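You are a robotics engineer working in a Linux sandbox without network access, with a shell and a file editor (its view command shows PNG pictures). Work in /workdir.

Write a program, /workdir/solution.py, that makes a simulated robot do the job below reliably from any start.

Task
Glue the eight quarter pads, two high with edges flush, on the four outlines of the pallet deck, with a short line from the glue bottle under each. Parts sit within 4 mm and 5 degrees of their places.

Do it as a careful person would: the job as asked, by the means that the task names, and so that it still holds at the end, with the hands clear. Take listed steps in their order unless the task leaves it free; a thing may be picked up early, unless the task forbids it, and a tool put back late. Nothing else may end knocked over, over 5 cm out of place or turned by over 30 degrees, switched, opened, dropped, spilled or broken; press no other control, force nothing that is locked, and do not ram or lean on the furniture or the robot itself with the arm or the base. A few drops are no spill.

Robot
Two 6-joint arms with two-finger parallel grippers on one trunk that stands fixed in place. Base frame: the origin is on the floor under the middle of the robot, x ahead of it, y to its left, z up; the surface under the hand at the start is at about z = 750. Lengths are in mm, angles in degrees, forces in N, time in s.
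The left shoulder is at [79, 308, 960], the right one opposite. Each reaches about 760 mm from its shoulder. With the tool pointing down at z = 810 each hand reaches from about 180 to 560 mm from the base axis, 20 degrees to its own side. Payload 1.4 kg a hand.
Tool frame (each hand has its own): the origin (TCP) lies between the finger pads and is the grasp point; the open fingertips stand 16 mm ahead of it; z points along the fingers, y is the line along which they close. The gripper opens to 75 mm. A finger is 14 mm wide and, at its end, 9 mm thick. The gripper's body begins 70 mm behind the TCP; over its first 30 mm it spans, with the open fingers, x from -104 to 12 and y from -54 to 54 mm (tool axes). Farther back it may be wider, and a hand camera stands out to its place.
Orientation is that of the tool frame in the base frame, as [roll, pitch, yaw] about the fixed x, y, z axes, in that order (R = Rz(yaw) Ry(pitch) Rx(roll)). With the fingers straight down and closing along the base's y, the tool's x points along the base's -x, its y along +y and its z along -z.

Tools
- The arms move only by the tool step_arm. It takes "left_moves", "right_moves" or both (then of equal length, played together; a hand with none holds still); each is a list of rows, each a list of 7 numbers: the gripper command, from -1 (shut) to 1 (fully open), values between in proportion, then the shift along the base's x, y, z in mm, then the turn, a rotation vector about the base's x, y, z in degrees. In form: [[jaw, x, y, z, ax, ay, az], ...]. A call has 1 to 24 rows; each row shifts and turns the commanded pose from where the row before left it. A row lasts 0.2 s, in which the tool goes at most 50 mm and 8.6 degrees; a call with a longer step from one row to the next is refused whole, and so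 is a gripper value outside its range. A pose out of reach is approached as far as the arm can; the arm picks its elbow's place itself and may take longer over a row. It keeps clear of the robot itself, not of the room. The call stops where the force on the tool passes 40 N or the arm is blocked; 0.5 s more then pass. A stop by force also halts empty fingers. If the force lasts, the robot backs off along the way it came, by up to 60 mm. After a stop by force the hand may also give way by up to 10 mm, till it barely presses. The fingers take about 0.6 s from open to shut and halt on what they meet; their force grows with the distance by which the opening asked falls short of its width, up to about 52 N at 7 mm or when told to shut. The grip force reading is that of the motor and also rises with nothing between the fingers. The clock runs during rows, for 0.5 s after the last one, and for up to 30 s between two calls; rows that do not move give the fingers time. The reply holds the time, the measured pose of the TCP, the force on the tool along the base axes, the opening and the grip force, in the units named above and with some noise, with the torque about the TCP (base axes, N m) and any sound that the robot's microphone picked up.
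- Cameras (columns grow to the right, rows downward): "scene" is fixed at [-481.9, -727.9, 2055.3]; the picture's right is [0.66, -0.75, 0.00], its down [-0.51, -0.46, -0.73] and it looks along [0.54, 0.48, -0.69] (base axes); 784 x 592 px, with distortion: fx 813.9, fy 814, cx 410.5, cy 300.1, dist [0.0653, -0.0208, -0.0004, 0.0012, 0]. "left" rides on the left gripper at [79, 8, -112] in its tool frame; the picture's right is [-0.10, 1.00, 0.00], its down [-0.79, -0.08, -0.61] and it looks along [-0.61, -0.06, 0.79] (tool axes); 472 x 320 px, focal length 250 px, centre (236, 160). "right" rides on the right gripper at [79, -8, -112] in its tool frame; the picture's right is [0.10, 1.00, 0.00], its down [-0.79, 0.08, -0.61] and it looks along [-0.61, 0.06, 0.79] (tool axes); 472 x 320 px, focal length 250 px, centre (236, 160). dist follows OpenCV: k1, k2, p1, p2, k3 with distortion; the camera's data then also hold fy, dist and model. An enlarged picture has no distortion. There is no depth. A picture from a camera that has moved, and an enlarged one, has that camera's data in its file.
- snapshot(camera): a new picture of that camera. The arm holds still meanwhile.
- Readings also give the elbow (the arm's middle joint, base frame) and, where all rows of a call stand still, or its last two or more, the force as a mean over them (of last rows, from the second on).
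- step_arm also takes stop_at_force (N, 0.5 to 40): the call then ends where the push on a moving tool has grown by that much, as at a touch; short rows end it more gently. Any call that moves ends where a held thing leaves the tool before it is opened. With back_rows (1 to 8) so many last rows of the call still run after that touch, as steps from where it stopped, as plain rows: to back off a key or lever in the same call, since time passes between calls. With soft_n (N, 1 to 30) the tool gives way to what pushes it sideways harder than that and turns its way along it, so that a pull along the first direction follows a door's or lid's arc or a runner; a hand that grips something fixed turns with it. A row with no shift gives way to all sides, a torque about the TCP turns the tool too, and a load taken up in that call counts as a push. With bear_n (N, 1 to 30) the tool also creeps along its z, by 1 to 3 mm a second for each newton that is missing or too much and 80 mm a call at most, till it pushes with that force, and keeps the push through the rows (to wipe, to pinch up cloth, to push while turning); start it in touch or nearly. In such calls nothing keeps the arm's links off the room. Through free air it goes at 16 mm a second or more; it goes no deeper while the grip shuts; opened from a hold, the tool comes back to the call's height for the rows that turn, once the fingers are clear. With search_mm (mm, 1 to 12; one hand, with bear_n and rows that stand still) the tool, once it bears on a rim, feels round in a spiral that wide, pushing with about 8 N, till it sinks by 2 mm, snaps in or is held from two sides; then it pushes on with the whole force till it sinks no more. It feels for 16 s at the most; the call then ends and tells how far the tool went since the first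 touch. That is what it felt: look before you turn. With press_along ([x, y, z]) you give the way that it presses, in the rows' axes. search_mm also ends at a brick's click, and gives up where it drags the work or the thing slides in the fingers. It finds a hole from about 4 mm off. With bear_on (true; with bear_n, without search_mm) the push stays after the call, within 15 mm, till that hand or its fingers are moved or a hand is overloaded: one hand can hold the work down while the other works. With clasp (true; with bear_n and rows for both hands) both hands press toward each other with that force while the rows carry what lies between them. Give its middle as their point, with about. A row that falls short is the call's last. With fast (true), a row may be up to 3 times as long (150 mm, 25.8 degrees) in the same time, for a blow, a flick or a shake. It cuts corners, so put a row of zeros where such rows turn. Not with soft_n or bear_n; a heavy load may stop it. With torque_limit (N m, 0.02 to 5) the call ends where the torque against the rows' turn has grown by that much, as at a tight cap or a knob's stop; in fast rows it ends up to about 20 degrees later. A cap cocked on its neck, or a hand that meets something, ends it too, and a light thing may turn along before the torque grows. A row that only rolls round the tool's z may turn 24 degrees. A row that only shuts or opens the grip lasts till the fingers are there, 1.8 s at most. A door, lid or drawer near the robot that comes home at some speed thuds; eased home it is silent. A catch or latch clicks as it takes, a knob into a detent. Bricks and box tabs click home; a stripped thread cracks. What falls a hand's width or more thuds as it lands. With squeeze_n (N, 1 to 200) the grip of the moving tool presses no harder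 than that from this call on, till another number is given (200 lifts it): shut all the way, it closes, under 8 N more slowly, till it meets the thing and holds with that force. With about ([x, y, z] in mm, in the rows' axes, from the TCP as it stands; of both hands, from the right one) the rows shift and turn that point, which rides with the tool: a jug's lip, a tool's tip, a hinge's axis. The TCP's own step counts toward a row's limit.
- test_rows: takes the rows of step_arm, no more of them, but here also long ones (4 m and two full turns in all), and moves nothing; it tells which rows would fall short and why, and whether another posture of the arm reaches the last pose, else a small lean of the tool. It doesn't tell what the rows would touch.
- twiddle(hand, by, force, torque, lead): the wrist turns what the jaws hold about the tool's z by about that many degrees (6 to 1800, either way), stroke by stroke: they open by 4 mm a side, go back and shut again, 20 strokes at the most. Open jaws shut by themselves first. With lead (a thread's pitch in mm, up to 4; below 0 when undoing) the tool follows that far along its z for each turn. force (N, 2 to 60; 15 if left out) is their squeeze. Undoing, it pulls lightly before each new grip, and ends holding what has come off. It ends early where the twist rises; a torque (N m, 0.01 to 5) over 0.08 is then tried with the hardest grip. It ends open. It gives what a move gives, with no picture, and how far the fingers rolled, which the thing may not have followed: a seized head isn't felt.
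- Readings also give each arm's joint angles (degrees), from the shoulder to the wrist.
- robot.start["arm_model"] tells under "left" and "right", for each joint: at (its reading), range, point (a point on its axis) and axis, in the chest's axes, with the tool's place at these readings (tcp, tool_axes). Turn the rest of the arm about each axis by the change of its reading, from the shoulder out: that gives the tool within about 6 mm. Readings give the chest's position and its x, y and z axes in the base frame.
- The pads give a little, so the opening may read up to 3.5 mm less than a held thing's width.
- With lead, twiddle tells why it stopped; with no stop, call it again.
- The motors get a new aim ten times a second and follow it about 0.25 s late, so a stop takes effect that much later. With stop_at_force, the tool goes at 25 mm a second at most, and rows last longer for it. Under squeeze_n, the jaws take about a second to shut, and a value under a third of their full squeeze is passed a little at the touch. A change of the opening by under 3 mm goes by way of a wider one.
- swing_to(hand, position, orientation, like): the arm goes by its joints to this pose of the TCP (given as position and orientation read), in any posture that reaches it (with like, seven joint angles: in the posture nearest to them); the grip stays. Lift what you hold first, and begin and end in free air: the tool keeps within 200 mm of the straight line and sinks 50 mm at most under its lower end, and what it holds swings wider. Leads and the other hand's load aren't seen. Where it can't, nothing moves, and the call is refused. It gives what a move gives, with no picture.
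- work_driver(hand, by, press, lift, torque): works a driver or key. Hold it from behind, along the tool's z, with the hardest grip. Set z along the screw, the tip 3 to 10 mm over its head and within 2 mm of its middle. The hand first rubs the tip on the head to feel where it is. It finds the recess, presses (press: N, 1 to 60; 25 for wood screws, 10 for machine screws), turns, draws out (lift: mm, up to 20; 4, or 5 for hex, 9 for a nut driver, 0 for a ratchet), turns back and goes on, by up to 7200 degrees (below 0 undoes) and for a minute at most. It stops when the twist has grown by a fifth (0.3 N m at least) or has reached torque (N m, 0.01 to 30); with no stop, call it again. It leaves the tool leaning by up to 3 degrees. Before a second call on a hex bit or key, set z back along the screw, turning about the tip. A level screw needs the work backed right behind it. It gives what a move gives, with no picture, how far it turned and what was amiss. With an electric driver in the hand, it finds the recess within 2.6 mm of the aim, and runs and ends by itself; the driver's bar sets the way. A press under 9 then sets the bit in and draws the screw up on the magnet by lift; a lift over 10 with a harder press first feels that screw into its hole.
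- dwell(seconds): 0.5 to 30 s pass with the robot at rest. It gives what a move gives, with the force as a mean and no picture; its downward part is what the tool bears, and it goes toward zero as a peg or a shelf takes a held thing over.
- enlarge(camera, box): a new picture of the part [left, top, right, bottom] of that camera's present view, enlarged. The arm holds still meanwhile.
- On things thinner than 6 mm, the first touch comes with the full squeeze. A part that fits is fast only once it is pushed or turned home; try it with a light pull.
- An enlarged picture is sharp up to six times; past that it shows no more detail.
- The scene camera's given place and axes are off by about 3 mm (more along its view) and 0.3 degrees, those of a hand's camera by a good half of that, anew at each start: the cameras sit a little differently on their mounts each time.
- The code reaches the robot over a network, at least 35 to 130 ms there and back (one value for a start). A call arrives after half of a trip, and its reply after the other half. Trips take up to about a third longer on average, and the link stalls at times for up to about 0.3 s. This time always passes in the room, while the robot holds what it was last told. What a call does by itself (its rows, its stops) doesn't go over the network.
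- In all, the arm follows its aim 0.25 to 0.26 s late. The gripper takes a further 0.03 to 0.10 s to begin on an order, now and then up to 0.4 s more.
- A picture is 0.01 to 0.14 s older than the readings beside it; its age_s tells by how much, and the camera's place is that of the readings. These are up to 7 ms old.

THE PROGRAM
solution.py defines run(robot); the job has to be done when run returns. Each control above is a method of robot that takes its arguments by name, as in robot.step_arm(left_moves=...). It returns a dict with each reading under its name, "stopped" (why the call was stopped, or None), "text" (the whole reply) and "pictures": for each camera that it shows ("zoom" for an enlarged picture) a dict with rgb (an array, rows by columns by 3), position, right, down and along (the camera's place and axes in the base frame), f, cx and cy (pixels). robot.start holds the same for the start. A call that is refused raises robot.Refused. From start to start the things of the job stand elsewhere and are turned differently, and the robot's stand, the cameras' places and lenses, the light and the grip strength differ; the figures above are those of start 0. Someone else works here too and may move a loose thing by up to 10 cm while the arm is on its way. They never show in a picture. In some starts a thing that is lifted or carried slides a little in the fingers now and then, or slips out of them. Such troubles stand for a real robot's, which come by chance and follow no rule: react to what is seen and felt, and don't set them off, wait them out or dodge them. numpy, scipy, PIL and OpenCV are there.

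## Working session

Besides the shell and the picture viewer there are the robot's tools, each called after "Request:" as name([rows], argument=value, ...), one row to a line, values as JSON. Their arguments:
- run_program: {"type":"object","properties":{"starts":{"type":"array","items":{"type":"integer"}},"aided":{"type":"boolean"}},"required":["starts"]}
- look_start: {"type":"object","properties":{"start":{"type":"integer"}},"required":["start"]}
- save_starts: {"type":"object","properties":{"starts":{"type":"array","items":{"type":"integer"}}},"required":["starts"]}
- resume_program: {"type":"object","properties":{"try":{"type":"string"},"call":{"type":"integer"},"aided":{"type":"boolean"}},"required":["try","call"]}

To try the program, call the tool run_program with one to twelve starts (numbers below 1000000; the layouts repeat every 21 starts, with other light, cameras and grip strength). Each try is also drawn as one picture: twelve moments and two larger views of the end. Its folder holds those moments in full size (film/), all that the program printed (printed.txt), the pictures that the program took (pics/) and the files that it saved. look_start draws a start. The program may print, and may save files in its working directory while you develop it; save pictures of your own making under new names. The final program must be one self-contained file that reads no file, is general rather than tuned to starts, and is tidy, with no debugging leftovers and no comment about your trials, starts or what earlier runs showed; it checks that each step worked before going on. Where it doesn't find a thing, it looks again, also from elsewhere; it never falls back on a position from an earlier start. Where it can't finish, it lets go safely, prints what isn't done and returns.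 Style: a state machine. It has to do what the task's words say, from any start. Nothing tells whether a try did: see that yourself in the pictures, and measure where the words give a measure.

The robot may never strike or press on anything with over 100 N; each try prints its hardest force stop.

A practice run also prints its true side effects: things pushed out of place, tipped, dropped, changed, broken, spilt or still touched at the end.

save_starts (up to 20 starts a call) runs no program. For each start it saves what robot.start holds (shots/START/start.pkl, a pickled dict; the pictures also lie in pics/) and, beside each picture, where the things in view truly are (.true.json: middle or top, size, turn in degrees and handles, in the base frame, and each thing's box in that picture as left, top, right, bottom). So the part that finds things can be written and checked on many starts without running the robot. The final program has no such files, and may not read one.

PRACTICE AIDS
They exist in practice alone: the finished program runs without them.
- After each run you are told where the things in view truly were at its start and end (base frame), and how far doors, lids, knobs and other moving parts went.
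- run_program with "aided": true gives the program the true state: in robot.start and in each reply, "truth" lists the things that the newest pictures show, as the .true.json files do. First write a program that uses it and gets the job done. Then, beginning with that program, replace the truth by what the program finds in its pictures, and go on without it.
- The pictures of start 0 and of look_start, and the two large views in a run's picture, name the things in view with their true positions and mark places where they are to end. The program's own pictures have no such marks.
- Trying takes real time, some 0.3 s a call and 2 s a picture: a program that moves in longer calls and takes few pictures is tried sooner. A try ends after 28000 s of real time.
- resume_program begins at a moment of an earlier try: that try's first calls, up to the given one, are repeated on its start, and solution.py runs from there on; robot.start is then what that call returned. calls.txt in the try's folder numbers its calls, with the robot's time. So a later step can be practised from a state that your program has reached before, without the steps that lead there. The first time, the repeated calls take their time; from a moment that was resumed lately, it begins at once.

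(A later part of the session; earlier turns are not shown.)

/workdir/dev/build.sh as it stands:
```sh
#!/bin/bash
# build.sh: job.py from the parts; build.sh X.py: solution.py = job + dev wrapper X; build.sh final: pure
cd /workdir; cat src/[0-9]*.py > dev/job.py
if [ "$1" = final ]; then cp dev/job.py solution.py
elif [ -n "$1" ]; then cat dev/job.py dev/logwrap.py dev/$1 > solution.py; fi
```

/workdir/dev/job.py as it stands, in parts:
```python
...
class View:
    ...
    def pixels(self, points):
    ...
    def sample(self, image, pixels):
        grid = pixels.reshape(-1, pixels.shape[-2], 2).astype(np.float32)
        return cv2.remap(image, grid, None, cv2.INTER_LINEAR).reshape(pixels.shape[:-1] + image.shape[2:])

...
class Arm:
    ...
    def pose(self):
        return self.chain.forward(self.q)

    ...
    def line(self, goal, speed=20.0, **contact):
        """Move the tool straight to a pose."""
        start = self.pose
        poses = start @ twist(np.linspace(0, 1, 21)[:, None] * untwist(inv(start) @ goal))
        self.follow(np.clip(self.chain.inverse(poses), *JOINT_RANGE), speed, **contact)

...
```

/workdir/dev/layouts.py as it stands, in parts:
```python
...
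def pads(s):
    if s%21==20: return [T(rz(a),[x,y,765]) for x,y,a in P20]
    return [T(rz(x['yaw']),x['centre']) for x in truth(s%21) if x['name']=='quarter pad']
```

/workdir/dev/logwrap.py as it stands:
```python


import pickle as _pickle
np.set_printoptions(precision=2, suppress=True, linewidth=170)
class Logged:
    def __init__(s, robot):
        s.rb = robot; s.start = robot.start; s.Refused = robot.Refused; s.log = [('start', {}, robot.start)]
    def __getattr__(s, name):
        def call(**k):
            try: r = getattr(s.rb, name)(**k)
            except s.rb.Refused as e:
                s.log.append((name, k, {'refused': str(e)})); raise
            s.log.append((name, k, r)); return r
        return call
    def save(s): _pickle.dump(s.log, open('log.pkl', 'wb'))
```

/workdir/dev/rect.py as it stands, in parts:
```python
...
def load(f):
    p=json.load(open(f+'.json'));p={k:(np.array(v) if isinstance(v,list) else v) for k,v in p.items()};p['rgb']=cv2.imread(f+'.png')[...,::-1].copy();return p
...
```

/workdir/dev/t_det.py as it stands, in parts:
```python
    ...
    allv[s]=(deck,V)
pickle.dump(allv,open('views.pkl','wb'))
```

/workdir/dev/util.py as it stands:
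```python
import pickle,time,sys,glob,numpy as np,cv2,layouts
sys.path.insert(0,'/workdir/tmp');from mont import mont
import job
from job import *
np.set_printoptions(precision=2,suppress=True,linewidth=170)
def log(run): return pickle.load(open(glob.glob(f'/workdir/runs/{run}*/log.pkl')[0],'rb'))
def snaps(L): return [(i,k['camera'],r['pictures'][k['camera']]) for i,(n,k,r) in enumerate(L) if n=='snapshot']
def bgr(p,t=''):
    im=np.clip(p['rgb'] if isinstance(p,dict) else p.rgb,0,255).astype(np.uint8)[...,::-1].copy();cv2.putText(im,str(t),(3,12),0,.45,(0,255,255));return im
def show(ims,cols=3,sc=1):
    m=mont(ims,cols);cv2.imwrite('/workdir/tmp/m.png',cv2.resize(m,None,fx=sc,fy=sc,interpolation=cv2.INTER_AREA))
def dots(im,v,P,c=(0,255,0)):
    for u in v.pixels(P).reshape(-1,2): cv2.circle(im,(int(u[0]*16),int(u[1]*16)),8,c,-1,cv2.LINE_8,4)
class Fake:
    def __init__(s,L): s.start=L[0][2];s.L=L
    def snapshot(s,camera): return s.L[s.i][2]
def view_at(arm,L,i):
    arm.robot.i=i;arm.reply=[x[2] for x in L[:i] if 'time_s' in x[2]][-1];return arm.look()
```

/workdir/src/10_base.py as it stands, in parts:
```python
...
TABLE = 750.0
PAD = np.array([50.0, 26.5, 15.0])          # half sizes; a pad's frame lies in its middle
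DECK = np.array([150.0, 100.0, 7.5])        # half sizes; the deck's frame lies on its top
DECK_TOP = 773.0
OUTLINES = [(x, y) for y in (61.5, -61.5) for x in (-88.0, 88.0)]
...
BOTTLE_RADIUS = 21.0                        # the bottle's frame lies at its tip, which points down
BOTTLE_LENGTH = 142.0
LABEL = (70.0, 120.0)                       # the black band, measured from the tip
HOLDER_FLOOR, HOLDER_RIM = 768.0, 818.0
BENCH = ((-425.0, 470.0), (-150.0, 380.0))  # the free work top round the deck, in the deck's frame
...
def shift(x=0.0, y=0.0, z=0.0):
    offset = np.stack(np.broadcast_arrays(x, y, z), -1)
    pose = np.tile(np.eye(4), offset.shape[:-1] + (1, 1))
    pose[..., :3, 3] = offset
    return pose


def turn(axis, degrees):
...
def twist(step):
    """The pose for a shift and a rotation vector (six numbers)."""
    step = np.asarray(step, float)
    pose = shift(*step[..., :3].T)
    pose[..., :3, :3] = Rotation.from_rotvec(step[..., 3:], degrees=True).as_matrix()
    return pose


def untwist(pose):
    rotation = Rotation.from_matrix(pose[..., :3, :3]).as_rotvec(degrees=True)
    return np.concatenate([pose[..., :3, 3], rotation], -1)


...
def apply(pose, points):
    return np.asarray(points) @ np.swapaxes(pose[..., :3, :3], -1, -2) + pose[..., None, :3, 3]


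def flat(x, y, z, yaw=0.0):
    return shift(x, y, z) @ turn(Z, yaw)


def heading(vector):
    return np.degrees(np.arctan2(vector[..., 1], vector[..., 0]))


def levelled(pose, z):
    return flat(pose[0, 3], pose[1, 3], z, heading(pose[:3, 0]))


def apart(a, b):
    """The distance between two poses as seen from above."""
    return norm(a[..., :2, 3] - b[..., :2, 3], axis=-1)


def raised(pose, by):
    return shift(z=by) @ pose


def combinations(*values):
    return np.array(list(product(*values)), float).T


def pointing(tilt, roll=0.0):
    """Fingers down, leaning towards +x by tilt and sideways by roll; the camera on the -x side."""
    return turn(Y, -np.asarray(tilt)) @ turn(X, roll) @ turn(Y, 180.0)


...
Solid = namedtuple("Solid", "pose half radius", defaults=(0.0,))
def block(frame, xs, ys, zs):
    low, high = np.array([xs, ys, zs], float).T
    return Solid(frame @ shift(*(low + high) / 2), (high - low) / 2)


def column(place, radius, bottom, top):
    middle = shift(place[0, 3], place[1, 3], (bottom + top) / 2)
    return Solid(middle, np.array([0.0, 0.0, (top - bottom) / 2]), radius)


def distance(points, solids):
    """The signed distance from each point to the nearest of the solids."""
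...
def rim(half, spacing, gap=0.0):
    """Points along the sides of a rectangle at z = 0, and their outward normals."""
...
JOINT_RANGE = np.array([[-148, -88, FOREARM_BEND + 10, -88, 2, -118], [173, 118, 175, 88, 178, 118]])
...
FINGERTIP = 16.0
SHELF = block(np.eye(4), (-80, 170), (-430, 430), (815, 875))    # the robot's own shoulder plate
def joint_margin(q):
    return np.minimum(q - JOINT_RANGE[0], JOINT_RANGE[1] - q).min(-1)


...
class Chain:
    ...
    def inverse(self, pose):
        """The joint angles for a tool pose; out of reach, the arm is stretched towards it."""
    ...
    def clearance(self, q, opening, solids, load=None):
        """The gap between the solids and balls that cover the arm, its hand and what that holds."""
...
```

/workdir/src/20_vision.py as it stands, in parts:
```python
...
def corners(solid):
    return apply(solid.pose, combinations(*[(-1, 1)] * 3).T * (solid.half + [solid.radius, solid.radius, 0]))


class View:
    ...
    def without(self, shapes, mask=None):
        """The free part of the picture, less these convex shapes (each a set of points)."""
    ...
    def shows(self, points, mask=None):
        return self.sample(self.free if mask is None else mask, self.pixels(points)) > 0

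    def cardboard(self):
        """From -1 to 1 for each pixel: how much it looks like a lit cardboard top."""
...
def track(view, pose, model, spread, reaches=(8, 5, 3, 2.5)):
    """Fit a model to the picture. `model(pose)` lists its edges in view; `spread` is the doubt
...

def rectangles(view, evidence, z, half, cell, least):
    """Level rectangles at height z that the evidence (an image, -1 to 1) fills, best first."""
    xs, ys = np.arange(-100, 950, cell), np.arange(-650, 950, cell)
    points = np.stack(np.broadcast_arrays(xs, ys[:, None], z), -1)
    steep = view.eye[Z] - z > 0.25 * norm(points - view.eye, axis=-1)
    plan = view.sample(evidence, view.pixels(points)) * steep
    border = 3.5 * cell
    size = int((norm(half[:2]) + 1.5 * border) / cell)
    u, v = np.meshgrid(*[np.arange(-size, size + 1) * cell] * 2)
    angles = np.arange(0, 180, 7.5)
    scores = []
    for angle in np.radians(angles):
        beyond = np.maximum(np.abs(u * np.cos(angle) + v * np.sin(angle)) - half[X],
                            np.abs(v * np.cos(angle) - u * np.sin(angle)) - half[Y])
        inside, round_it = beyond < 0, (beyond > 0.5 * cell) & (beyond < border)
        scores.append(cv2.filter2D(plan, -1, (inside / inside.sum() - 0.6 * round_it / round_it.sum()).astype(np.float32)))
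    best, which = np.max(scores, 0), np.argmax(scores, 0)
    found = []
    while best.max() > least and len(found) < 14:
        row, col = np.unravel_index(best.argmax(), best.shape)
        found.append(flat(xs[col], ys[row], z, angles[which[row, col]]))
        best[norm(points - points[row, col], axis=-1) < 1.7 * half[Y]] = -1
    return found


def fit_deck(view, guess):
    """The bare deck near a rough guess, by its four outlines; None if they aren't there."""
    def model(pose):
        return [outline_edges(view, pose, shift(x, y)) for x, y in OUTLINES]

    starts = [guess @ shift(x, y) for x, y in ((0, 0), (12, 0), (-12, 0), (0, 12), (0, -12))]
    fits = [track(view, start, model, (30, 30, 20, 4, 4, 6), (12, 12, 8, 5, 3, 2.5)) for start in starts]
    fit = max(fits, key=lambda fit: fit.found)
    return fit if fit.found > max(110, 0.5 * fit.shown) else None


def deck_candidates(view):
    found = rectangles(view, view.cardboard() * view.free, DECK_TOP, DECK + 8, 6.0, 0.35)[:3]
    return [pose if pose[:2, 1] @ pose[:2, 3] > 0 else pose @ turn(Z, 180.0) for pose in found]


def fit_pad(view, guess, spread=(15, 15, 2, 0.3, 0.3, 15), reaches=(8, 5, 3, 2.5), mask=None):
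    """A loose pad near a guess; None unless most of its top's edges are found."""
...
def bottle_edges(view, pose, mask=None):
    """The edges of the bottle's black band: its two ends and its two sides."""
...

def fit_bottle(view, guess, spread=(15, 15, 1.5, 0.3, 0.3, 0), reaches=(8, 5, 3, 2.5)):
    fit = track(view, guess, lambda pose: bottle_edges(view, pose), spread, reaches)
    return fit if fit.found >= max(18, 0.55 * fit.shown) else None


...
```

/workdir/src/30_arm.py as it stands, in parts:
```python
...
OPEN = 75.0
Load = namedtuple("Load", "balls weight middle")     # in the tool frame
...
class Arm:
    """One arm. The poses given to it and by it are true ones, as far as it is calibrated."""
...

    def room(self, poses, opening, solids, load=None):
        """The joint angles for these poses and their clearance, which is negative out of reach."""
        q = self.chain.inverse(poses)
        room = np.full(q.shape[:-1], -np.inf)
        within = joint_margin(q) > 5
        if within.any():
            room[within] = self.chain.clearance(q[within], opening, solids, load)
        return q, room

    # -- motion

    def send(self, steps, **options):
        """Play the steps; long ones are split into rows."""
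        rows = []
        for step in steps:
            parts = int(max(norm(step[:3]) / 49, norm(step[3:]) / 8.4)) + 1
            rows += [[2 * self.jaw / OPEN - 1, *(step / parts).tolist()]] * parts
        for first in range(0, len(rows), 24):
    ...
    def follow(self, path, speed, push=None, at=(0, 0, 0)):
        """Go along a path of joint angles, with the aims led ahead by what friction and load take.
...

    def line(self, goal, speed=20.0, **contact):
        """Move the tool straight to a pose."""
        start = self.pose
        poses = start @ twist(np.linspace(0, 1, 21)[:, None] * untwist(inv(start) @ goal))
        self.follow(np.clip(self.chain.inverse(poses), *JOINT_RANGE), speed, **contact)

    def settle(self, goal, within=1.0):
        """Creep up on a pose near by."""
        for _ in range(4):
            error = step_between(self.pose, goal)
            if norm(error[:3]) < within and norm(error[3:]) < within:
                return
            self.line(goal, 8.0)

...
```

```bash
cd /workdir/dev; python3 - <<'P'
from util import *
allv=pickle.load(open('views.pkl','rb'))
ims=[]
# unrolled side view: plane through the axis' front, facing the camera
for s,k in ((0,15),(0,20),(0,14),(17,0),(17,7),(17,9),(17,15),(20,0),(20,9),(20,18),(20,22),(20,14)):
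    deck,V=allv[s];v=V[k];B=deck@shift(90,180,-5);F=flat(*B[:3,3],heading(v.eye-B[:3,3]))
    y=np.arange(-40,40,1/1.4);z=np.arange(190,20,-1/2.5);Y_,Z_=np.meshgrid(y,z)
    P=apply(F,np.stack([np.sqrt(np.maximum(21**2-Y_**2,0)),Y_,Z_],-1).reshape(-1,3)).reshape(*Y_.shape,3)
    im=np.clip(v.sample(v.rgb,v.pixels(P))*1.3,0,255).astype(np.uint8)[...,::-1].copy()
    for zz in range(50,150,10): cv2.line(im,(0,int((190-zz)*2.5)),(12 if zz%50 else 25,int((190-zz)*2.5)),(0,255,255))
    cv2.putText(im,f'{s} {k}',(3,12),0,.45,(0,255,255));ims.append(im)
    g=np.percentile(v.sample(v.rgb,v.pixels(P))[:,40:72].mean(-1),30,axis=1);d=np.gradient(g)
    print(s,k,[(round(z[i],1),int(d[i]*2.5)) for i in range(1,len(d)-1) if abs(d[i])>1.5 and abs(d[i])>=abs(d[i-1]) and abs(d[i])>abs(d[i+1]) and 50<z[i]<150].__repr__().replace('np.float64',''))
show(ims,12)
P
```

```text
0 15 [((140.0), -40), ((129.6), 7), ((128.0), -56), ((125.6), 4), ((113.6), -4), ((112.8), 5), ((110.0), -4), ((108.4), 36), ((107.6), -35), ((106.0), -7), ((96.8), 32), ((93.6), -28), ((82.0), -4), ((78.0), 54), ((76.0), -7), ((58.0), -5), ((57.2), -5), ((54.8), -6), ((52.4), 23)]
0 20 [((139.2), -40), ((129.6), 8), ((127.6), -53), ((117.2), 7), ((113.6), -5), ((112.8), 6), ((105.6), -5), ((96.8), 27), ((93.6), -29), ((81.2), -5), ((78.0), 44), ((75.6), -6), ((58.0), -5), ((56.0), -4), ((54.8), -7), ((52.4), 31)]
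0 14 [((149.2), 45), ((141.2), -14), ((139.6), -27), ((138.8), -25), ((137.6), 4), ((136.8), 4), ((130.8), 10), ((128.8), -56), ((128.0), -56), ((125.6), -11), ((124.8), 5), ((98.8), 21), ((97.6), 32), ((94.4), -33), ((92.8), -28), ((82.0), -5), ((80.8), 21), ((79.6), 30), ((78.4), 53), ((77.2), 48), ((75.2), -11), ((66.0), -4), ((59.2), -8), ((53.6), -14)]
17 0 [((142.4), -11), ((140.0), -13), ((131.2), 9), ((130.4), 8), ((128.8), -41), ((128.0), -45), ((125.6), -14), ((98.0), 19), ((96.8), 19), ((93.6), -25), ((92.4), -16), ((80.8), 5), ((78.4), 43), ((77.2), 34), ((74.8), -9), ((57.2), -5), ((56.0), -5), ((51.2), -4)]
17 7 [((143.2), -10), ((139.6), -18), ((129.6), 10), ((128.0), -107), ((125.2), 4), ((118.8), -5), ((117.6), 6), ((116.8), 6), ((116.0), -7), ((114.0), -3), ((113.2), 4), ((111.6), -4), ((110.8), 6), ((108.4), 61), ((107.6), -68), ((96.8), 46), ((94.0), -49), ((88.4), 9), ((87.6), 7), ((86.4), -12), ((85.6), 4), ((84.8), 4), ((83.6), -7), ((78.0), 84), ((76.4), -10), ((63.2), -4), ((59.2), -8), ((56.8), -6), ((54.4), -4), ((52.0), -4)]
17 9 [((139.6), -18), ((130.8), 6), ((128.4), -51), ((126.8), -47), ((97.2), 35), ((96.4), 33), ((94.0), -32), ((79.2), 47), ((65.2), -4), ((58.4), -7), ((57.2), -6), ((50.4), -5)]
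17 15 [((142.0), -15), ((140.0), -28), ((129.6), 6), ((128.0), -60), ((125.6), 4), ((108.8), 45), ((107.6), -39), ((105.6), -4), ((96.8), 33), ((94.0), -31), ((78.0), 53), ((76.0), -5), ((59.2), -3), ((57.2), -5), ((55.2), -6), ((52.4), 16)]
20 0 [((142.0), -17), ((131.2), 4), ((127.6), -54), ((126.4), -36), ((96.8), 35), ((93.2), -35), ((78.4), 54), ((75.2), -7), ((58.0), -7), ((56.8), -7), ((52.4), -6), ((51.2), -6)]
20 9 [((142.0), -13), ((139.6), -20), ((132.0), 4), ((129.2), -48), ((127.6), -68), ((98.0), 43), ((94.4), -37), ((93.2), -28), ((82.0), -4), ((80.0), 38), ((78.4), 46), ((74.8), -7), ((58.8), -4), ((53.2), -5), ((52.4), -5)]
20 18 [((140.4), -25), ((139.2), -29), ((126.8), -39), ((96.8), 19), ((93.2), -19), ((77.6), 34), ((59.2), -6), ((56.4), -5), ((55.6), -4), ((52.0), 23)]
20 22 [((140.0), -31), ((127.6), -48), ((114.0), -5), ((109.2), 31), ((107.6), -22), ((97.2), 24), ((93.6), -22), ((78.8), 44), ((59.2), -5), ((56.8), -8), ((52.4), 27)]
20 14 [((147.2), 18), ((140.0), -23), ((128.0), -47), ((126.4), -44), ((98.8), 18), ((97.2), 23), ((93.6), -22), ((92.8), -22), ((78.8), 44), ((76.4), 6), ((63.2), -4), ((58.0), -8), ((56.8), -7), ((55.6), -6), ((52.8), -8)]
```

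View /workdir/tmp/m.png

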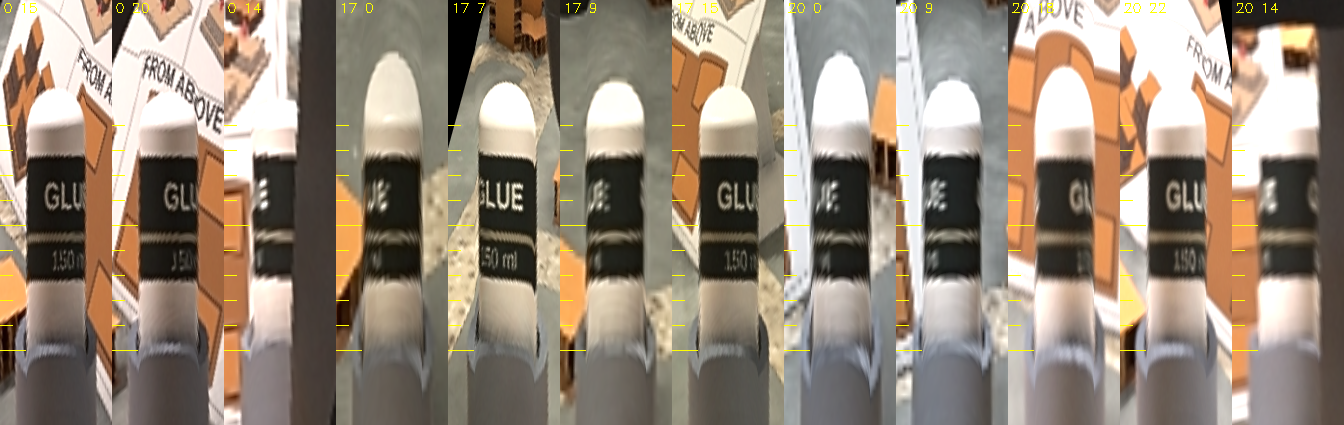

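```bash
cd /workdir/src; python3 - <<'P'
s=open('10_base.py').read()
s=s.replace("LABEL = (70.0, 120.0) ","LABEL = (78.0, 128.0) ").replace("768.0, 818.0","768.0, 821.0")
open('10_base.py','w').write(s)
s=open('20_vision.py').read()
a=s.index('def rectangles(');b=s.index('def fit_deck(')
s=s[:a]+'''def rectangles(view, evidence, plane, area, half, cell, least):
    """Rectangles in an area of a level plane that the evidence (an image, -1 to 1) fills, best first."""
    xs, ys = (np.arange(low - 60, high + 60, cell) for low, high in area)
    points = apply(plane, np.stack(np.broadcast_arrays(xs, ys[:, None], 0.0), -1))
    steep = view.eye[Z] - plane[Z, 3] > 0.25 * norm(points - view.eye, axis=-1)
    plan = (view.sample(evidence, view.pixels(points)) * steep).astype(np.float32)
    size = int(norm(half[:2]) / cell) + 5
    u, v = np.meshgrid(*[np.arange(-size, size + 1) * cell] * 2)
    angles = np.arange(0, 180, 10.0)
    scores = []
    for angle in np.radians(angles):
        beyond = np.maximum(np.abs(u * np.cos(angle) + v * np.sin(angle)) - half[X],
                            np.abs(v * np.cos(angle) - u * np.sin(angle)) - half[Y])
        inside, round_it = beyond < 0, (beyond > 0.5 * cell) & (beyond < 3 * cell)
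        pattern = inside / inside.sum() - 0.6 * round_it / round_it.sum()
        scores.append(cv2.filter2D(plan, -1, pattern.astype(np.float32), borderType=cv2.BORDER_CONSTANT))
    best, which = np.max(scores, 0), np.argmax(scores, 0)
    found = []
    while best.max() > least and len(found) < 14:
        row, col = np.unravel_index(best.argmax(), best.shape)
        found.append(plane @ flat(xs[col], ys[row], 0.0, angles[which[row, col]]))
        best[np.hypot(xs - xs[col], ys[:, None] - ys[row]) < 1.7 * half[Y]] = -1
    return found


'''+s[b:]
s=s.replace('''    found = rectangles(view, view.cardboard() * view.free, DECK_TOP, DECK + 8, 6.0, 0.35)[:3]
    return [pose if pose[:2, 1] @ pose[:2, 3] > 0 else pose @ turn(Z, 180.0) for pose in found]
''','''    """Large cardboard rectangles within the robot's reach, with their y axes away from it."""
    found = rectangles(view, view.cardboard() * view.free, shift(z=DECK_TOP), ((0, 750), (-750, 750)), DECK + 8, 7.0, 0.3)
    found = [pose for pose in found if norm(pose[:2, 3]) < 720][:3]
    return [pose if pose[:2, 1] @ pose[:2, 3] > 0 else pose @ turn(Z, 180.0) for pose in found]
''')
a=s.index('def fit_bottle(')
s=s[:a]+'''def fit_bottle(view, guess, spread=(15, 15, 1.5, 0.3, 0.3, 0), reaches=(8, 5, 3, 2.5), share=0.75):
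    fit = track(view, guess, lambda pose: bottle_edges(view, pose), spread, reaches)
    return fit if fit.found >= max(16, share * fit.shown) else None


def find_bottle(view, deck):
    """The bottle, upright in its holder, anywhere on the bench; None if the picture doesn't show it."""
    x, y = combinations(*[np.arange(*span, 4.0) for span in BENCH])
    tips = apply(deck, np.c_[x, y, 0 * x + HOLDER_FLOOR - DECK_TOP])
    caps = (tips + [0, 0, BOTTLE_LENGTH]).reshape(len(np.unique(x)), -1, 3)
    colour = view.sample(view.rgb, view.pixels(caps)).reshape(-1, 3)
    tips = tips[view.shows(caps).ravel() & (colour.min(1) > 0.7 * colour.max(1)) & (colour.min(1) > 110)]
    if not len(tips):
        return None
    frames = flat(*tips.T, heading(view.eye - tips))

    def level(heights):
        z, angle = combinations(heights, np.radians([-50, -17, 17, 50]))
        points = apply(frames, np.c_[BOTTLE_RADIUS * np.cos(angle), BOTTLE_RADIUS * np.sin(angle), z])
        return np.percentile(view.sample(view.rgb, view.pixels(points)).mean(-1), 40, axis=1)

    band = np.maximum(level([LABEL[0] + 5, LABEL[0] + 9]), level([LABEL[1] - 5, LABEL[1] - 9]))
    score = np.minimum(level([LABEL[0] - 6]), level([LABEL[1] + 6])) / (band + 15)
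    for _ in range(3):
        tip = tips[score.argmax()]
        fit = fit_bottle(view, shift(*tip)) if score.max() > 1.3 else None
        if fit and fit.shown > 35:
            return fit
        score[norm(tips - tip, axis=1) < 25] = 0
    return None


def find_pads(view, deck, hidden=()):
    """The pads that lie flat on the bench, as far as the picture shows them beside the hidden shapes."""
    mask = view.without(hidden)
    evidence = view.cardboard() * view.without([corners(Solid(deck, DECK + [10, 12, -7]))], mask)
    found = []
    for top in rectangles(view, evidence, levelled(deck, TABLE + 2 * PAD[Z]), BENCH, PAD, 4.0, 0.65):
        fit = fit_pad(view, raised(top, -PAD[Z]), mask=mask)
        if fit and all(apart(fit.pose, other) > 45 for other in found):
            found.append(fit.pose)
    return found

'''
open('20_vision.py','w').write(s)
P
cd ../dev; ./build.sh; cat > t_det2.py <<'P'
from util import *
allv=pickle.load(open('views.pkl','rb'))
for s,(deck,V) in allv.items():
    G=deck@inv(layouts.deck(s));pads=[G@p for p in layouts.pads(s)];B=deck@shift(90,180,-5);o=[];ob=[];T=[]
    for k,v in enumerate(V):
        t=time.process_time()
        for p in find_pads(v,deck):
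            j=np.argmin([apart(p,q) for q in pads]);d=apart(p,pads[j]);r=norm(p[:3,3]-v.eye)
            if d>25: print('FALSE',s,k,(inv(deck)@p)[:2,3])
            else: o.append((r,d,j))
        t1=time.process_time()
        f=find_bottle(v,deck);T.append((t1-t,time.process_time()-t1))
        if f: ob.append(f'{k}:{apart(f.pose,B):.1f}({f.found}/{f.shown})')
    o=np.array(o);print(s,np.mean(T,0),np.bincount(o[:,2].astype(int)),[(len(x),round(float(np.median(x)),1),round(float(x.max()),1)) for x in (o[(o[:,0]>a)&(o[:,0]<b),1] for a,b in((0,330),(330,450),(450,3000)))],' '.join(ob))
P
python3 t_det2.py
```

```text
FALSE 0 1 [ 46.7 271. ]
FALSE 0 2 [-259.05  417.94]
0 [0.39 0.05] [ 7  8  6 17 11 10 12 13] [(4, 1.9, 2.7), (14, 1.8, 4.9), (66, 2.6, 11.5)] 7:4.7(37/46) 9:4.0(38/46) 15:0.2(44/46) 20:0.5(45/46) 24:2.3(35/36)
FALSE 17 8 [-432.48  376.72]
17 [0.33 0.04] [ 7 11  6  8  7 13  6 11] [(1, 0.8, 0.8), (13, 1.3, 4.7), (55, 2.1, 12.2)] 0:0.8(40/46) 1:4.4(36/46) 6:2.8(44/46) 7:2.2(45/46) 8:3.7(43/46) 9:2.0(43/46) 15:0.8(43/46) 18:0.9(44/46) 22:3.0(41/43)
FALSE 20 1 [ 69.31 298.47]
FALSE 20 3 [517.29  58.82]
20 [0.29 0.04] [ 8  7 11  9 10 17  7 10] [(2, 2.0, 2.5), (18, 2.3, 7.7), (59, 2.9, 24.9)] 0:0.9(43/46) 1:3.6(40/46) 6:1.8(45/46) 7:0.5(37/40) 8:3.4(42/46) 9:2.1(45/46) 15:2.7(42/46) 18:1.1(38/46) 22:2.2(40/46) 24:1.3(36/38)
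```

```bash
cd /workdir/src; python3 - <<'P'
s=open('30_arm.py').read()
a=s.index('    def line(self');b=s.index('    def settle(')
s=s[:a]+'''    def line(self, *goals, speed=20.0, **contact):
        """Move the tool straight to one pose after the other."""
        shares = np.linspace(0, 1, 16)[:, None]
        poses = [a @ twist(shares * untwist(inv(a) @ b)) for a, b in zip((self.pose, *goals), goals)]
        self.follow(np.clip(self.chain.inverse(np.concatenate(poses)), *JOINT_RANGE), speed, **contact)

'''+s[b:]
s=s.replace("self.line(goal, 8.0)","self.line(goal, speed=8.0)")
a=s.index('    def room(self');b=s.index('    # -- motion')
s=s[:a]+'''    def effort(self, poses, opening, solids, load=None):
        """A cost for each pose that grows near the joints' limits and the solids; inf where it can't be."""
        q = self.chain.inverse(poses)
        margin = joint_margin(q)
        cost = np.full(margin.shape, np.inf)
        within = margin > 5
        if within.any():
            room = self.chain.clearance(q[within], opening, solids, load)
            cost[within] = np.where(room > 0, 25 * np.exp(-np.abs(room) / 5) + 40 * np.exp(-margin[within] / 9), np.inf)
        return cost

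'''+s[b:]
open('30_arm.py','w').write(s)
P
cat > 40_plan.py <<'P'

# ------------------------------------------------------------------------------- the bench, plans

PAD_OPENING = 68.0
PICK_HOVER, LAY_HOVER, BOTTLE_HOVER, GLUE_HOVER = 55.0, 45.0, 75.0, 22.0
BOTTLE_GRIP = 110.0      # the height of the grip above the bottle's tip
LINE = 56.0              # the length of a line of glue

# Ways to hold a pad, as the tool's pose in the pad's frame. The level ones serve to lay it; those
# that lean far or sideways only serve to bring it nearer.
GRIP_TILT, GRIP_BACK, GRIP_ROLL = combinations((0, -10, 10, 20, 28, 35, 42), (0, 12, 24, 34), (0, -15, 15))
GRIPS = shift(-GRIP_BACK, 0.0, 6 + 0.43 * np.abs(GRIP_ROLL)) @ pointing(GRIP_TILT, GRIP_ROLL)
GRIP_COST = 0.3 * np.abs(GRIP_TILT) + 0.012 * GRIP_TILT ** 2 + 0.015 * GRIP_BACK ** 2 + 2.5 * np.abs(GRIP_ROLL)
LEVEL_GRIPS = np.flatnonzero((GRIP_ROLL == 0) & (GRIP_TILT <= 35) & (GRIP_BACK <= 24))
ENDS = turn(Z, np.array([0.0, 180.0]))     # a pad can be taken from either end

PAD_BALLS = np.array([(x, y, 0, 15) for x in (-38, -13, 13, 38) for y in (-14, 14)], float)
BOTTLE_BALLS = np.array([(0, 0, 9, 9), (0, 0, 24, 16), *[(0, 0, z, 23) for z in (45, 65, 85, 105, 125)]], float)


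@dataclass(eq=False)
class Loose:
    """A pad on the bench."""
    pose: np.ndarray
    seen_from: float     # the distance at which its pose was measured
    hits: int = 1
    failures: int = 0


@dataclass(eq=False)
class Spot:
    """An outline and what stands on it; poses are in the deck's frame."""
    place: np.ndarray
    pads: list
    glued_at: float = -np.inf
    strokes: int = 0
    white: float = 0.0   # the area of glue seen on it

    def surface(self, layer=None):
        return raised(self.place, 2 * PAD[Z] * (len(self.pads) if layer is None else layer))


# A pad's move: `grip` is the tool in the pad's frame; it goes to `spot`, or else to `goal` on the bench.
Move = namedtuple("Move", "cost arm pad start grip goal spot")
Pull = namedtuple("Pull", "cost arm pad start end force")
Gluing = namedtuple("Gluing", "cost arm grip take strokes")      # strokes: spot, start, end


def held(balls, pose, weight, middle):
    return Load(np.c_[apply(pose, balls[:, :3]), balls[:, 3]], weight, apply(pose, [middle])[0])


def grip_efforts(arm, pads, grips, hover, solids):
    """The effort for each pad pose, end and grip, at the pad and above it."""
    tools = pads[..., None, None, :, :] @ ENDS[:, None] @ grips
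    return np.maximum(*[arm.effort(raised(tools, height), PAD_OPENING, solids) for height in (0.0, hover)])


class Bench:
    """What is known of the things, and the plans that follow from it."""

    def __init__(self, deck, arms):
        self.deck, self.arms = deck, arms
        self.spots = [Spot(shift(x, y), []) for x, y in OUTLINES]
        self.loose = []
        self.bottle = None

    # -- what stands in the way

    def surroundings(self):
        """The robot's shelf and what lines the work top: racks left, stock right, the card behind."""
        frame = levelled(self.deck, TABLE)
        return [SHELF,
                block(frame, (-1000, -435), (-130, 150), (0, 110)),
                block(frame, (-1000, -450), (105, 200), (0, 138)),
                block(frame, (485, 1200), (-60, 700), (0, 180)),
                block(frame @ shift(y=262.0) @ turn(X, -20.0), (-1000, 50), (0, 200), (0, 290))]

    def jig(self):
        return Solid(raised(self.deck, -15.0), np.array([160.0, 114.0, 13.0]))

    def stacks(self, layers=None, but=None):
        heights = [(spot, len(spot.pads) if layers is None else layers) for spot in self.spots if spot is not but]
        return [Solid(raised(self.deck @ spot.place, n * PAD[Z]), PAD * [1, 1, n]) for spot, n in heights if n]

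    def holder(self, with_bottle=True):
        if self.bottle is None:
            return []
        solids = [column(self.bottle, 30, TABLE, HOLDER_RIM), Solid(levelled(self.bottle, TABLE), np.array([0, 0, 8.0]), 46)]
        return solids + [column(self.bottle, BOTTLE_RADIUS, TABLE, HOLDER_FLOOR + BOTTLE_LENGTH)] * with_bottle

    def solids(self, but=None, layers=None, with_bottle=True):
        return (self.surroundings() + self.holder(with_bottle) + self.stacks(layers, but)
                + [Solid(pad.pose, PAD) for pad in self.loose if pad is not but])

    def airways(self, with_bottle=True):
        """The solids for a journey, which keeps above the loose pads wherever they may lie."""
        floor = block(np.eye(4), (-1000, 1500), (-1500, 1500), (0, TABLE + 2 * PAD[Z] + 5))
        return self.surroundings() + self.holder(with_bottle) + self.stacks() + [floor]

    # -- where the pads are

    def note(self, view, hidden=()):
        """Bring the loose pads up to date with a picture."""
        hidden = [*hidden, *[corners(solid) for solid in self.stacks() + self.holder()[2:]]]
        fresh = [pose for pose in find_pads(view, self.deck, hidden) if self.on_top(pose, 0.0)]
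        mask, cardboard = view.without(hidden), view.cardboard()
        for pad in list(self.loose):
            span = norm(pad.pose[:3, 3] - view.eye) ** 2 / (view.eye[Z] - TABLE)
            match = [k for k, pose in enumerate(fresh) if apart(pose, pad.pose) < 35]
            top = apply(pad.pose, np.c_[combinations((-38, 0, 38), (-16, 16)).T, [PAD[Z]] * 6])
            if match:
                pose = fresh.pop(match[0])
                pad.hits += 1
                if span < pad.seen_from or span < 500:
                    pad.pose, pad.seen_from = pose, span
            elif span < 900 and view.shows(top, mask).all() and view.sample(cardboard, view.pixels(top)).mean() < 0:
                self.loose.remove(pad)
        self.loose += [Loose(pose, norm(pose[:3, 3] - view.eye) ** 2 / (view.eye[Z] - TABLE)) for pose in fresh]

    def on_top(self, poses, margin):
        local = (inv(self.deck) @ poses)[..., :2, 3]
        low, high = np.array(BENCH).T
        return ((local > low + margin) & (local < high - margin)).all(-1)

    def sure_pads(self):
        return [pad for pad in self.loose if pad.hits > 1 or pad.seen_from < 350]

    def openings(self):
        """The places still to be filled, as spot and layer, the lower layer first."""
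        return [(spot, layer) for layer in (0, 1) for spot in self.spots if len(spot.pads) <= layer]

    # -- plans for the pads

    def lay_costs(self, spot, layer):
        """For each arm, end and level grip."""
        pad = raised(self.deck @ spot.surface(layer), PAD[Z])
        solids = self.solids(but=spot, layers=layer + 1)
        return np.array([grip_efforts(arm, pad, GRIPS[LEVEL_GRIPS], LAY_HOVER, solids) for arm in self.arms]) \
            + GRIP_COST[LEVEL_GRIPS]

    def pick_costs(self, pad, layer, grips=LEVEL_GRIPS):
        solids = self.solids(but=pad, layers=layer + 1) + [self.jig()]
        return np.array([grip_efforts(arm, pad.pose, GRIPS[grips], PICK_HOVER, solids) for arm in self.arms]) \
            + 40 * pad.failures

    def matches(self):
        """The best moves that take pads straight to the places still to be filled: one list entry
        for each opening, None where no pad is handy."""
        openings, pads = self.openings(), self.sure_pads()
        picks = {layer: [self.pick_costs(pad, layer) for pad in pads] for layer in {layer for _, layer in openings}}
        table = []
        for spot, layer in openings:
            lay = self.lay_costs(spot, layer)
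            table.append([])
            for pad, pick in zip(pads, picks[layer]):
                total = pick.min(1) + lay.min(1)
                a, g = np.unravel_index(total.argmin(), total.shape)
                goal = raised(spot.surface(layer), PAD[Z]) @ ENDS[lay[a, :, g].argmin()]
                start = pad.pose @ ENDS[pick[a, :, g].argmin()]
                table[-1].append(Move(total[a, g], self.arms[a], pad, start, GRIPS[LEVEL_GRIPS[g]], goal, spot))
        costs = [[min(move.cost, 2e4 / (1 + layer)) for move in row] for row, (_, layer) in zip(table, openings)]
        moves = [None] * len(openings)
        for row, col in zip(*linear_sum_assignment(np.reshape(costs, (len(openings), len(pads))))):
            if np.isfinite(table[row][col].cost):
                moves[row] = table[row][col]
        return moves

    def free_places(self, but=None):
        """Poses on the bench with room for a pad and for the fingers round it."""
        x, y, yaw = combinations(*[np.arange(low + 25, high, 25.0) for low, high in BENCH], (0, 45, 90, 135))
        places = self.deck @ flat(x, y, TABLE + PAD[Z] - DECK_TOP, yaw)
        edge = apply(places, rim(PAD, 25.0)[0] - [0, 0, 10])
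        free = distance(edge, self.solids(but=but) + [self.jig()]).min(1) > 24
        return places[free & (apply(inv(self.deck), edge)[..., Y].min(1) > BENCH[Y][0])]

    def fetch(self, pad, spot, layer):
        """The best move of a pad to a place on the bench from which it can be laid on the spot."""
        places, solids = self.free_places(pad), self.solids(but=pad) + [self.jig()]
        later = self.solids(but=pad, layers=layer + 1) + [self.jig()]
        onward = np.full(len(places), np.inf)
        for arm, lay in zip(self.arms, self.lay_costs(spot, layer).min(1)):
            best = np.argsort(lay)[:3]
            if np.isfinite(lay[best[0]]) and len(places):
                pick = grip_efforts(arm, places, GRIPS[LEVEL_GRIPS[best]], PICK_HOVER, later).min(1)
                onward = np.minimum(onward, (pick + lay[best]).min(1))
        places, onward = places[np.isfinite(onward)], onward[np.isfinite(onward)]
        moves = []
        for arm in self.arms if len(places) else ():
            pick = grip_efforts(arm, pad.pose, GRIPS, PICK_HOVER, solids) + GRIP_COST + 40 * pad.failures
            for g in np.argsort(pick.min(0))[:5]:
                if np.isfinite(pick[:, g].min()):
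                    total = grip_efforts(arm, places, GRIPS[[g]], PICK_HOVER, solids)[..., 0] + pick[:, g].min()
                    total += (onward + 0.02 * apart(places, pad.pose))[:, None]
                    k, end = np.unravel_index(total.argmin(), total.shape)
                    start = pad.pose @ ENDS[pick[:, g].argmin()]
                    moves.append(Move(total[k, end], arm, pad, start, GRIPS[g], places[k] @ ENDS[end], None))
        return cheapest(moves)

    def pull(self, pad):
        """The best way to draw a pad nearer with the shut fingers: behind its far edge, or else on its top."""
        solids = self.solids(but=pad) + [self.jig()]
        pulls = []
        for arm, veer in product(self.arms, (0, -25, 25, -50, 50)):
            outward = heading(pad.pose[:3, 3] - arm.chain.stand[:3, 3])
            back = turn(Z, outward + veer)[:3, 0]
            lengths = np.arange(0, 81, 10.0)
            swept = apply(shift(*(-lengths[:, None] * back).T) @ pad.pose, rim(PAD, 20.0)[0] - [0, 0, 10])
            gaps = distance(swept, solids).min(1)
            room = lengths[np.logical_and.accumulate(gaps >= min(12, gaps[0] - 1))][-1]
            aside, beyond, lean, tilt, spin = combinations((0, -25, 25), (18, -5, -13, -21, -29), (0, -15, 15),
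                                                           (30, 40, 48, 55), (0, -90, 90))
            local = back @ pad.pose[:3, :3]
            depth = np.minimum(PAD[Y] / (abs(local[Y]) + 1e-6), (PAD[X] - aside * np.sign(local[X])) / (abs(local[X]) + 1e-6))
            near = np.minimum(PAD[Y] / (abs(local[Y]) + 1e-6), (PAD[X] + aside * np.sign(local[X])) / (abs(local[X]) + 1e-6))
            hook = beyond > 0
            stroke = np.where(hook, room + 12, np.minimum(room / 0.7, (depth + beyond + near - 15) / 0.45))
            gain = np.where(hook, room, 0.5 * stroke)
            tips = pad.pose[:3, 3] + aside[:, None] * pad.pose[:3, 0] + (depth + beyond)[:, None] * back
            hand = turn(Z, outward + lean) @ turn(Y, -tilt) @ turn(Z, spin) @ turn(Y, 180.0) @ shift(z=-FINGERTIP)
            start = shift(tips[:, X], tips[:, Y], TABLE + 2 * PAD[Z] + np.where(hook, -4.0, 4.0)) @ hand
            end = shift(*(-stroke[:, None] * back).T) @ start
            cost = np.max([arm.effort(pose, 0.0, solids) for pose in (start, end, raised(start, 30.0))], 0)
            cost += -1.5 * gain * np.cos(np.radians(veer)) + 0.2 * np.abs(aside) + 0.1 * tilt + np.where(gain < 8, np.inf, 0)
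            k = cost.argmin()
            pulls.append(Pull(cost[k] + 40 * pad.failures, arm, pad, start[k], end[k], 0.0 if hook[k] else 3.0))
        return cheapest(pulls)

    # -- plans for the glue

    def gluing(self, spots):
        """The best way to take the bottle and draw a line on as many of these spots as one grip allows."""
        headings = turn(Z, np.arange(0, 360, 10.0))
        solids = self.solids(with_bottle=False)
        plans = []
        for arm, tilt in product(self.arms, (30, 40, 50, 60)):
            grip = shift(z=BOTTLE_GRIP) @ pointing(tilt)

            def best_heading(tips):
                tools = tips[:, None] @ headings @ grip
                twisted = np.abs(arm.chain.inverse(tools[0])[:, 4:] - [90, 0]) @ [0.3, 0.1]
                cost = arm.effort(tools, OPEN, solids).max(0) + twisted
                return cost.min(), headings[cost.argmin()]

            tip = shift(*self.bottle[:3, 3])
            cost, facing = best_heading(raised(tip, np.array([0.0, BOTTLE_HOVER])))
            strokes = []
            for spot in spots:
                lane = (0, 10, -10)[spot.strokes % 3]
                ends = self.deck @ spot.surface() @ shift(np.array([-LINE, LINE]) / 2, lane)
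                ends = shift(*ends[np.argsort(-apart(ends, arm.chain.stand)), :3, 3].T)
                effort, way = best_heading(np.concatenate([ends, raised(ends, GLUE_HOVER)]))
                cost += min(effort, 1000)
                if np.isfinite(effort):
                    strokes.append((spot, *(ends @ way)))
            if strokes:
                plans.append(Gluing(cost + 0.5 * abs(tilt - 42), arm, grip, tip @ facing, strokes))
        return cheapest(plans)

    # -- places to look from

    def viewpoints(self, arm, target, spans, tilts=(-15, 0, 15, 30)):
        """Tool poses that put a point in the free part of the picture, their joint angles and effort."""
        bearing, tilt, span = combinations(np.arange(0, 360, 15), tilts, spans)
        poses = flat(*target[:3, 3], bearing) @ pointing(tilt) @ shift(0.42 * span - 79, 0.0, 112 - 0.91 * span)
        cost = arm.effort(raised(poses, -15.0), OPEN, self.airways()) + arm.effort(poses, OPEN, self.airways())
        keep = cost < 40
        return poses[keep], arm.chain.inverse(poses[keep]), (cost + 0.1 * span + 0.3 * np.abs(tilt))[keep]


def cheapest(plans):
    return min((plan for plan in plans if plan and np.isfinite(plan.cost)), key=lambda plan: plan.cost, default=None)

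P
cd ../dev; ./build.sh; cat > t_plan.py <<'P'
from util import *
class RB: start=pickle.load(open('../shots/0/start.pkl','rb'))
def gname(g):
    k=np.abs(GRIPS-g).sum((1,2)).argmin();return f'{GRIP_TILT[k]:.0f}/{GRIP_BACK[k]:.0f}'+(f'/r{GRIP_ROLL[k]:.0f}' if GRIP_ROLL[k] else '')
for s in map(int,sys.argv[1:]) if sys.argv[1:] else range(21):
    D=layouts.deck(s);arms=[a for a in (Arm(RB,'left'),Arm(RB,'right')) if apart(a.chain.stand,D)<670]
    b=Bench(D,arms);b.bottle=D@shift(90,180,-5);b.loose=[Loose(p,100,3) for p in layouts.pads(s)];o=[];t0=time.process_time()
    for it in range(16):
        t=time.process_time();m=b.matches();tm=time.process_time()-t
        if all(m): break
        idle=[p for p in b.loose if all(not x or x.pad is not p for x in m)];op=[x for x,y in zip(b.openings(),m) if not y]
        f=cheapest([b.fetch(p,*op[0]) for p in idle])
        if f:
            o.append(f'F{f.arm.hand[0]}{f.pad.pose[:2,3].round().astype(int)}{gname(f.grip)}>{f.goal[:2,3].round().astype(int)}');f.pad.pose=f.goal;continue
        f=cheapest([b.pull(p) for p in idle])
        if not f: o.append('STUCK'+str([p.pose[:2,3].round() for p in idle]));break
        d=f.end[:3,3]-f.start[:3,3];L=norm(d);g=L*.5 if f.force else L-12
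        o.append(f'{"P" if f.force else "H"}{f.arm.hand[0]}{f.pad.pose[:2,3].round().astype(int)}{g:.0f}t{np.degrees(np.arccos(-f.start[2,2])):.0f}');f.pad.pose=shift(*d/L*g)@f.pad.pose
    g=b.gluing(b.spots)
    for sp in b.spots: sp.pads=[0]
    g2=b.gluing(b.spots)
    print(s,' '.join(o),'|',' '.join(f'{x.arm.hand[0]}{gname(x.grip)}:{x.cost:.0f}' if x else '-' for x in m),'|',[x and (x.arm.hand[0],len(x.strokes),round(float(np.degrees(np.arccos(-x.grip[2,2])))),int(x.cost)) for x in (g,g2)],f'{tm:.1f} {time.process_time()-t0:.0f}s')
P
python3 t_plan.py
```

```text
0 Hr[ 694 -111]70t48 Fl[634 294]10/0/r15>[615 320] | l28/12:33 r35/12:35 l-10/0:13 r10/0:9 l0/0:6 l28/12:30 l0/0:5 r10/0:16 | [('l', 4, 50, 17), ('l', 4, 50, 16)] 0.2 3s
1 Hl[619 269]60t40 Fr[637 -94]35/12/r-15>[ 615 -205] | l0/0:3 r20/0:18 l0/0:13 r0/0:4 l0/0:14 r28/0:21 l0/0:10 r10/0:7 | [('r', 4, 60, 14), ('l', 4, 40, 14)] 0.1 2s
2  | l20/12:18 r35/12:32 l0/0:1 r10/0:12 l20/12:21 l28/12:27 l10/12:12 r10/0:8 | [('l', 4, 40, 6), ('l', 4, 40, 5)] 0.1 0s
3 Fl[662 191]42/0/r-15>[465 345] Hr[ 704 -144]80t48 Hr[ 626 -163]60t40 STUCK[array([ 600., -217.])] | l20/12:17 l28/12:29 l0/0:2 r10/0:8 - l35/24:43 l0/0:4 r20/0:15 | [('l', 4, 50, 17), ('l', 4, 50, 16)] 0.1 2s
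4 Hl[478 603]80t55 Hl[640 438]40t40 Hl[609 413]10t40 Hl[ 88 496]10t30 STUCK[array([ 91., 486.]), array([601., 419.])] | l0/0:7 l20/0:12 - l10/0:10 l0/0:2 l35/12:33 - l20/0:14 | [('l', 4, 30, 14), ('l', 4, 40, 11)] 0.1 3s
5 Fl[616 464]20/12/r-15>[340 570] Fl[687   4]42/34/r-15>[ 440 -180] | l0/0:5 l0/0:4 l0/0:5 r20/0:13 l0/0:6 l10/24:18 l0/0:11 r20/0:14 | [('l', 4, 40, 10), ('l', 4, 40, 9)] 0.1 1s
6 Fl[599 462]10/0/r-15>[515 395] Hr[ 649 -170]80t55 Hr[ 571 -187]80t40 Hr[686  -8]80t55 Hr[613 -42]80t40 Fr[ 507 -236]-10/0/r-15>[ 340 -180] | l0/0:3 l10/0:7 l0/0:1 r10/0:6 l-10/0:12 l28/0:22 l0/0:3 r20/0:15 | [('l', 4, 40, 6), ('l', 4, 40, 5)] 0.1 5s
7 STUCK[array([ 48., 481.]), array([560., 526.])] | l0/0:1 l10/0:7 - l0/0:1 l35/0:31 l10/0:8 - l0/0:2 | [('l', 4, 30, 22), ('l', 4, 30, 14)] 0.1 1s
8 Fr[ 676 -210]35/12/r15>[ 615 -355] | l28/24:49 r20/0:18 l0/0:1 r0/0:6 l28/0:29 r28/0:22 l0/0:4 r0/0:3 | [('r', 4, 50, 11), ('r', 4, 50, 11)] 0.2 1s
9 Hl[493 167]70t30 Hl[528 245]40t30 STUCK[array([494., 266.]), array([564., 532.])] | l0/0:1 l0/12:13 - l0/0:4 l0/0:1 l10/0:5 - l0/0:1 | [('l', 4, 30, 42), ('l', 4, 30, 13)] 0.1 3s
10 Fl[656 320]-10/0/r15>[565 320] Hl[673 116]80t40 Pr[641 189]32t55 | l35/24:50 r28/12:24 l0/0:8 r0/0:4 l-10/0:14 r35/12:32 l0/0:3 r10/0:6 | [('r', 4, 60, 18), ('l', 4, 60, 18)] 0.1 1s
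11 Hr[ 687 -168]80t48 Fr[ 609 -184]10/0/r-15>[ 490 -305] | l10/12:16 r10/0:10 l0/0:2 r0/0:2 l28/0:25 r20/0:15 l0/0:2 r0/0:3 | [('r', 4, 50, 10), ('l', 4, 50, 9)] 0.1 1s
12 Fl[666  95]42/0/r15>[390 295] Hl[668 345]70t40 Fl[603 370]0/12/r15>[540 420] Pr[ 759 -145]57t55 Fr[ 703 -157]35/34/r-15>[ 640 -330] | l10/0:10 r28/0:24 l0/0:3 r0/0:4 l-10/0:10 r35/0:30 l0/12:15 r10/0:7 | [('r', 4, 60, 18), ('l', 4, 60, 18)] 0.2 3s
13 Fr[609 -66]28/12/r-15>[ 565 -105] | l0/0:3 r20/12:18 l0/0:5 r0/0:4 l10/12:33 r28/0:20 l0/0:5 r10/0:6 | [('r', 4, 60, 14), ('l', 4, 40, 14)] 0.2 1s
14 Fl[637 361]20/12/r15>[515 345] | l20/0:15 r28/0:19 l0/0:2 r0/0:2 l28/0:23 r28/12:25 l10/0:5 r0/0:4 | [('r', 4, 50, 10), ('l', 4, 50, 9)] 0.2 1s
15 Fl[644 388]35/34>[440 570] Hr[650 -89]80t40 Hl[602 599]60t48 Hr[ 489 -144]50t30 | l10/0:9 l35/24:50 l0/0:2 r10/24:54 l10/0:8 l35/12:39 l0/12:8 l20/0:15 | [('l', 4, 40, 10), ('l', 4, 40, 9)] 0.1 5s
16 Fl[629 195]0/0/r-15>[490 245] Fr[ 643 -226]20/12/r-15>[ 590 -305] | l10/0:12 r20/0:16 l0/0:1 r0/0:2 l-10/0:16 r20/12:20 l0/12:18 r0/0:4 | [('r', 4, 50, 11), ('r', 4, 50, 11)] 0.2 1s
17 Hr[ 595 -189]40t30 STUCK[array([729.,  87.])] | l10/12:10 l20/12:17 l0/0:3 r0/24:42 l-10/0:14 - l0/0:1 r10/0:9 | [('l', 4, 40, 6), ('l', 4, 40, 5)] 0.2 2s
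18 Fl[654 143]28/34/r15>[540 345] Pr[724  -8]28t55 Pr[699 -19]45t55 Hr[669 -53]80t55 Fr[ 614 -112]20/12/r-15>[ 565 -280] | l10/0:9 l10/0:10 l0/0:1 r0/0:9 l10/0:8 r28/0:20 l0/12:4 r10/0:12 | [('r', 4, 60, 14), ('l', 4, 40, 14)] 0.2 3s
19 Hr[ 656 -252]80t48 Hr[ 576 -258]80t30 Hl[603 243]30t30 | l0/12:5 l10/12:11 l0/0:7 r0/0:18 l10/0:7 r35/12:33 l0/12:19 r10/0:6 | [('r', 4, 60, 14), ('l', 4, 40, 14)] 0.1 3s
20 Hr[713 -81]80t48 Fl[594 214]-10/0/r-15>[ 340 -230] | l10/0:9 l20/12:19 l0/0:3 r10/0:9 l0/0:2 r35/12:35 l10/0:6 r10/0:9 | [('l', 4, 40, 6), ('l', 4, 40, 5)] 0.1 1s
```

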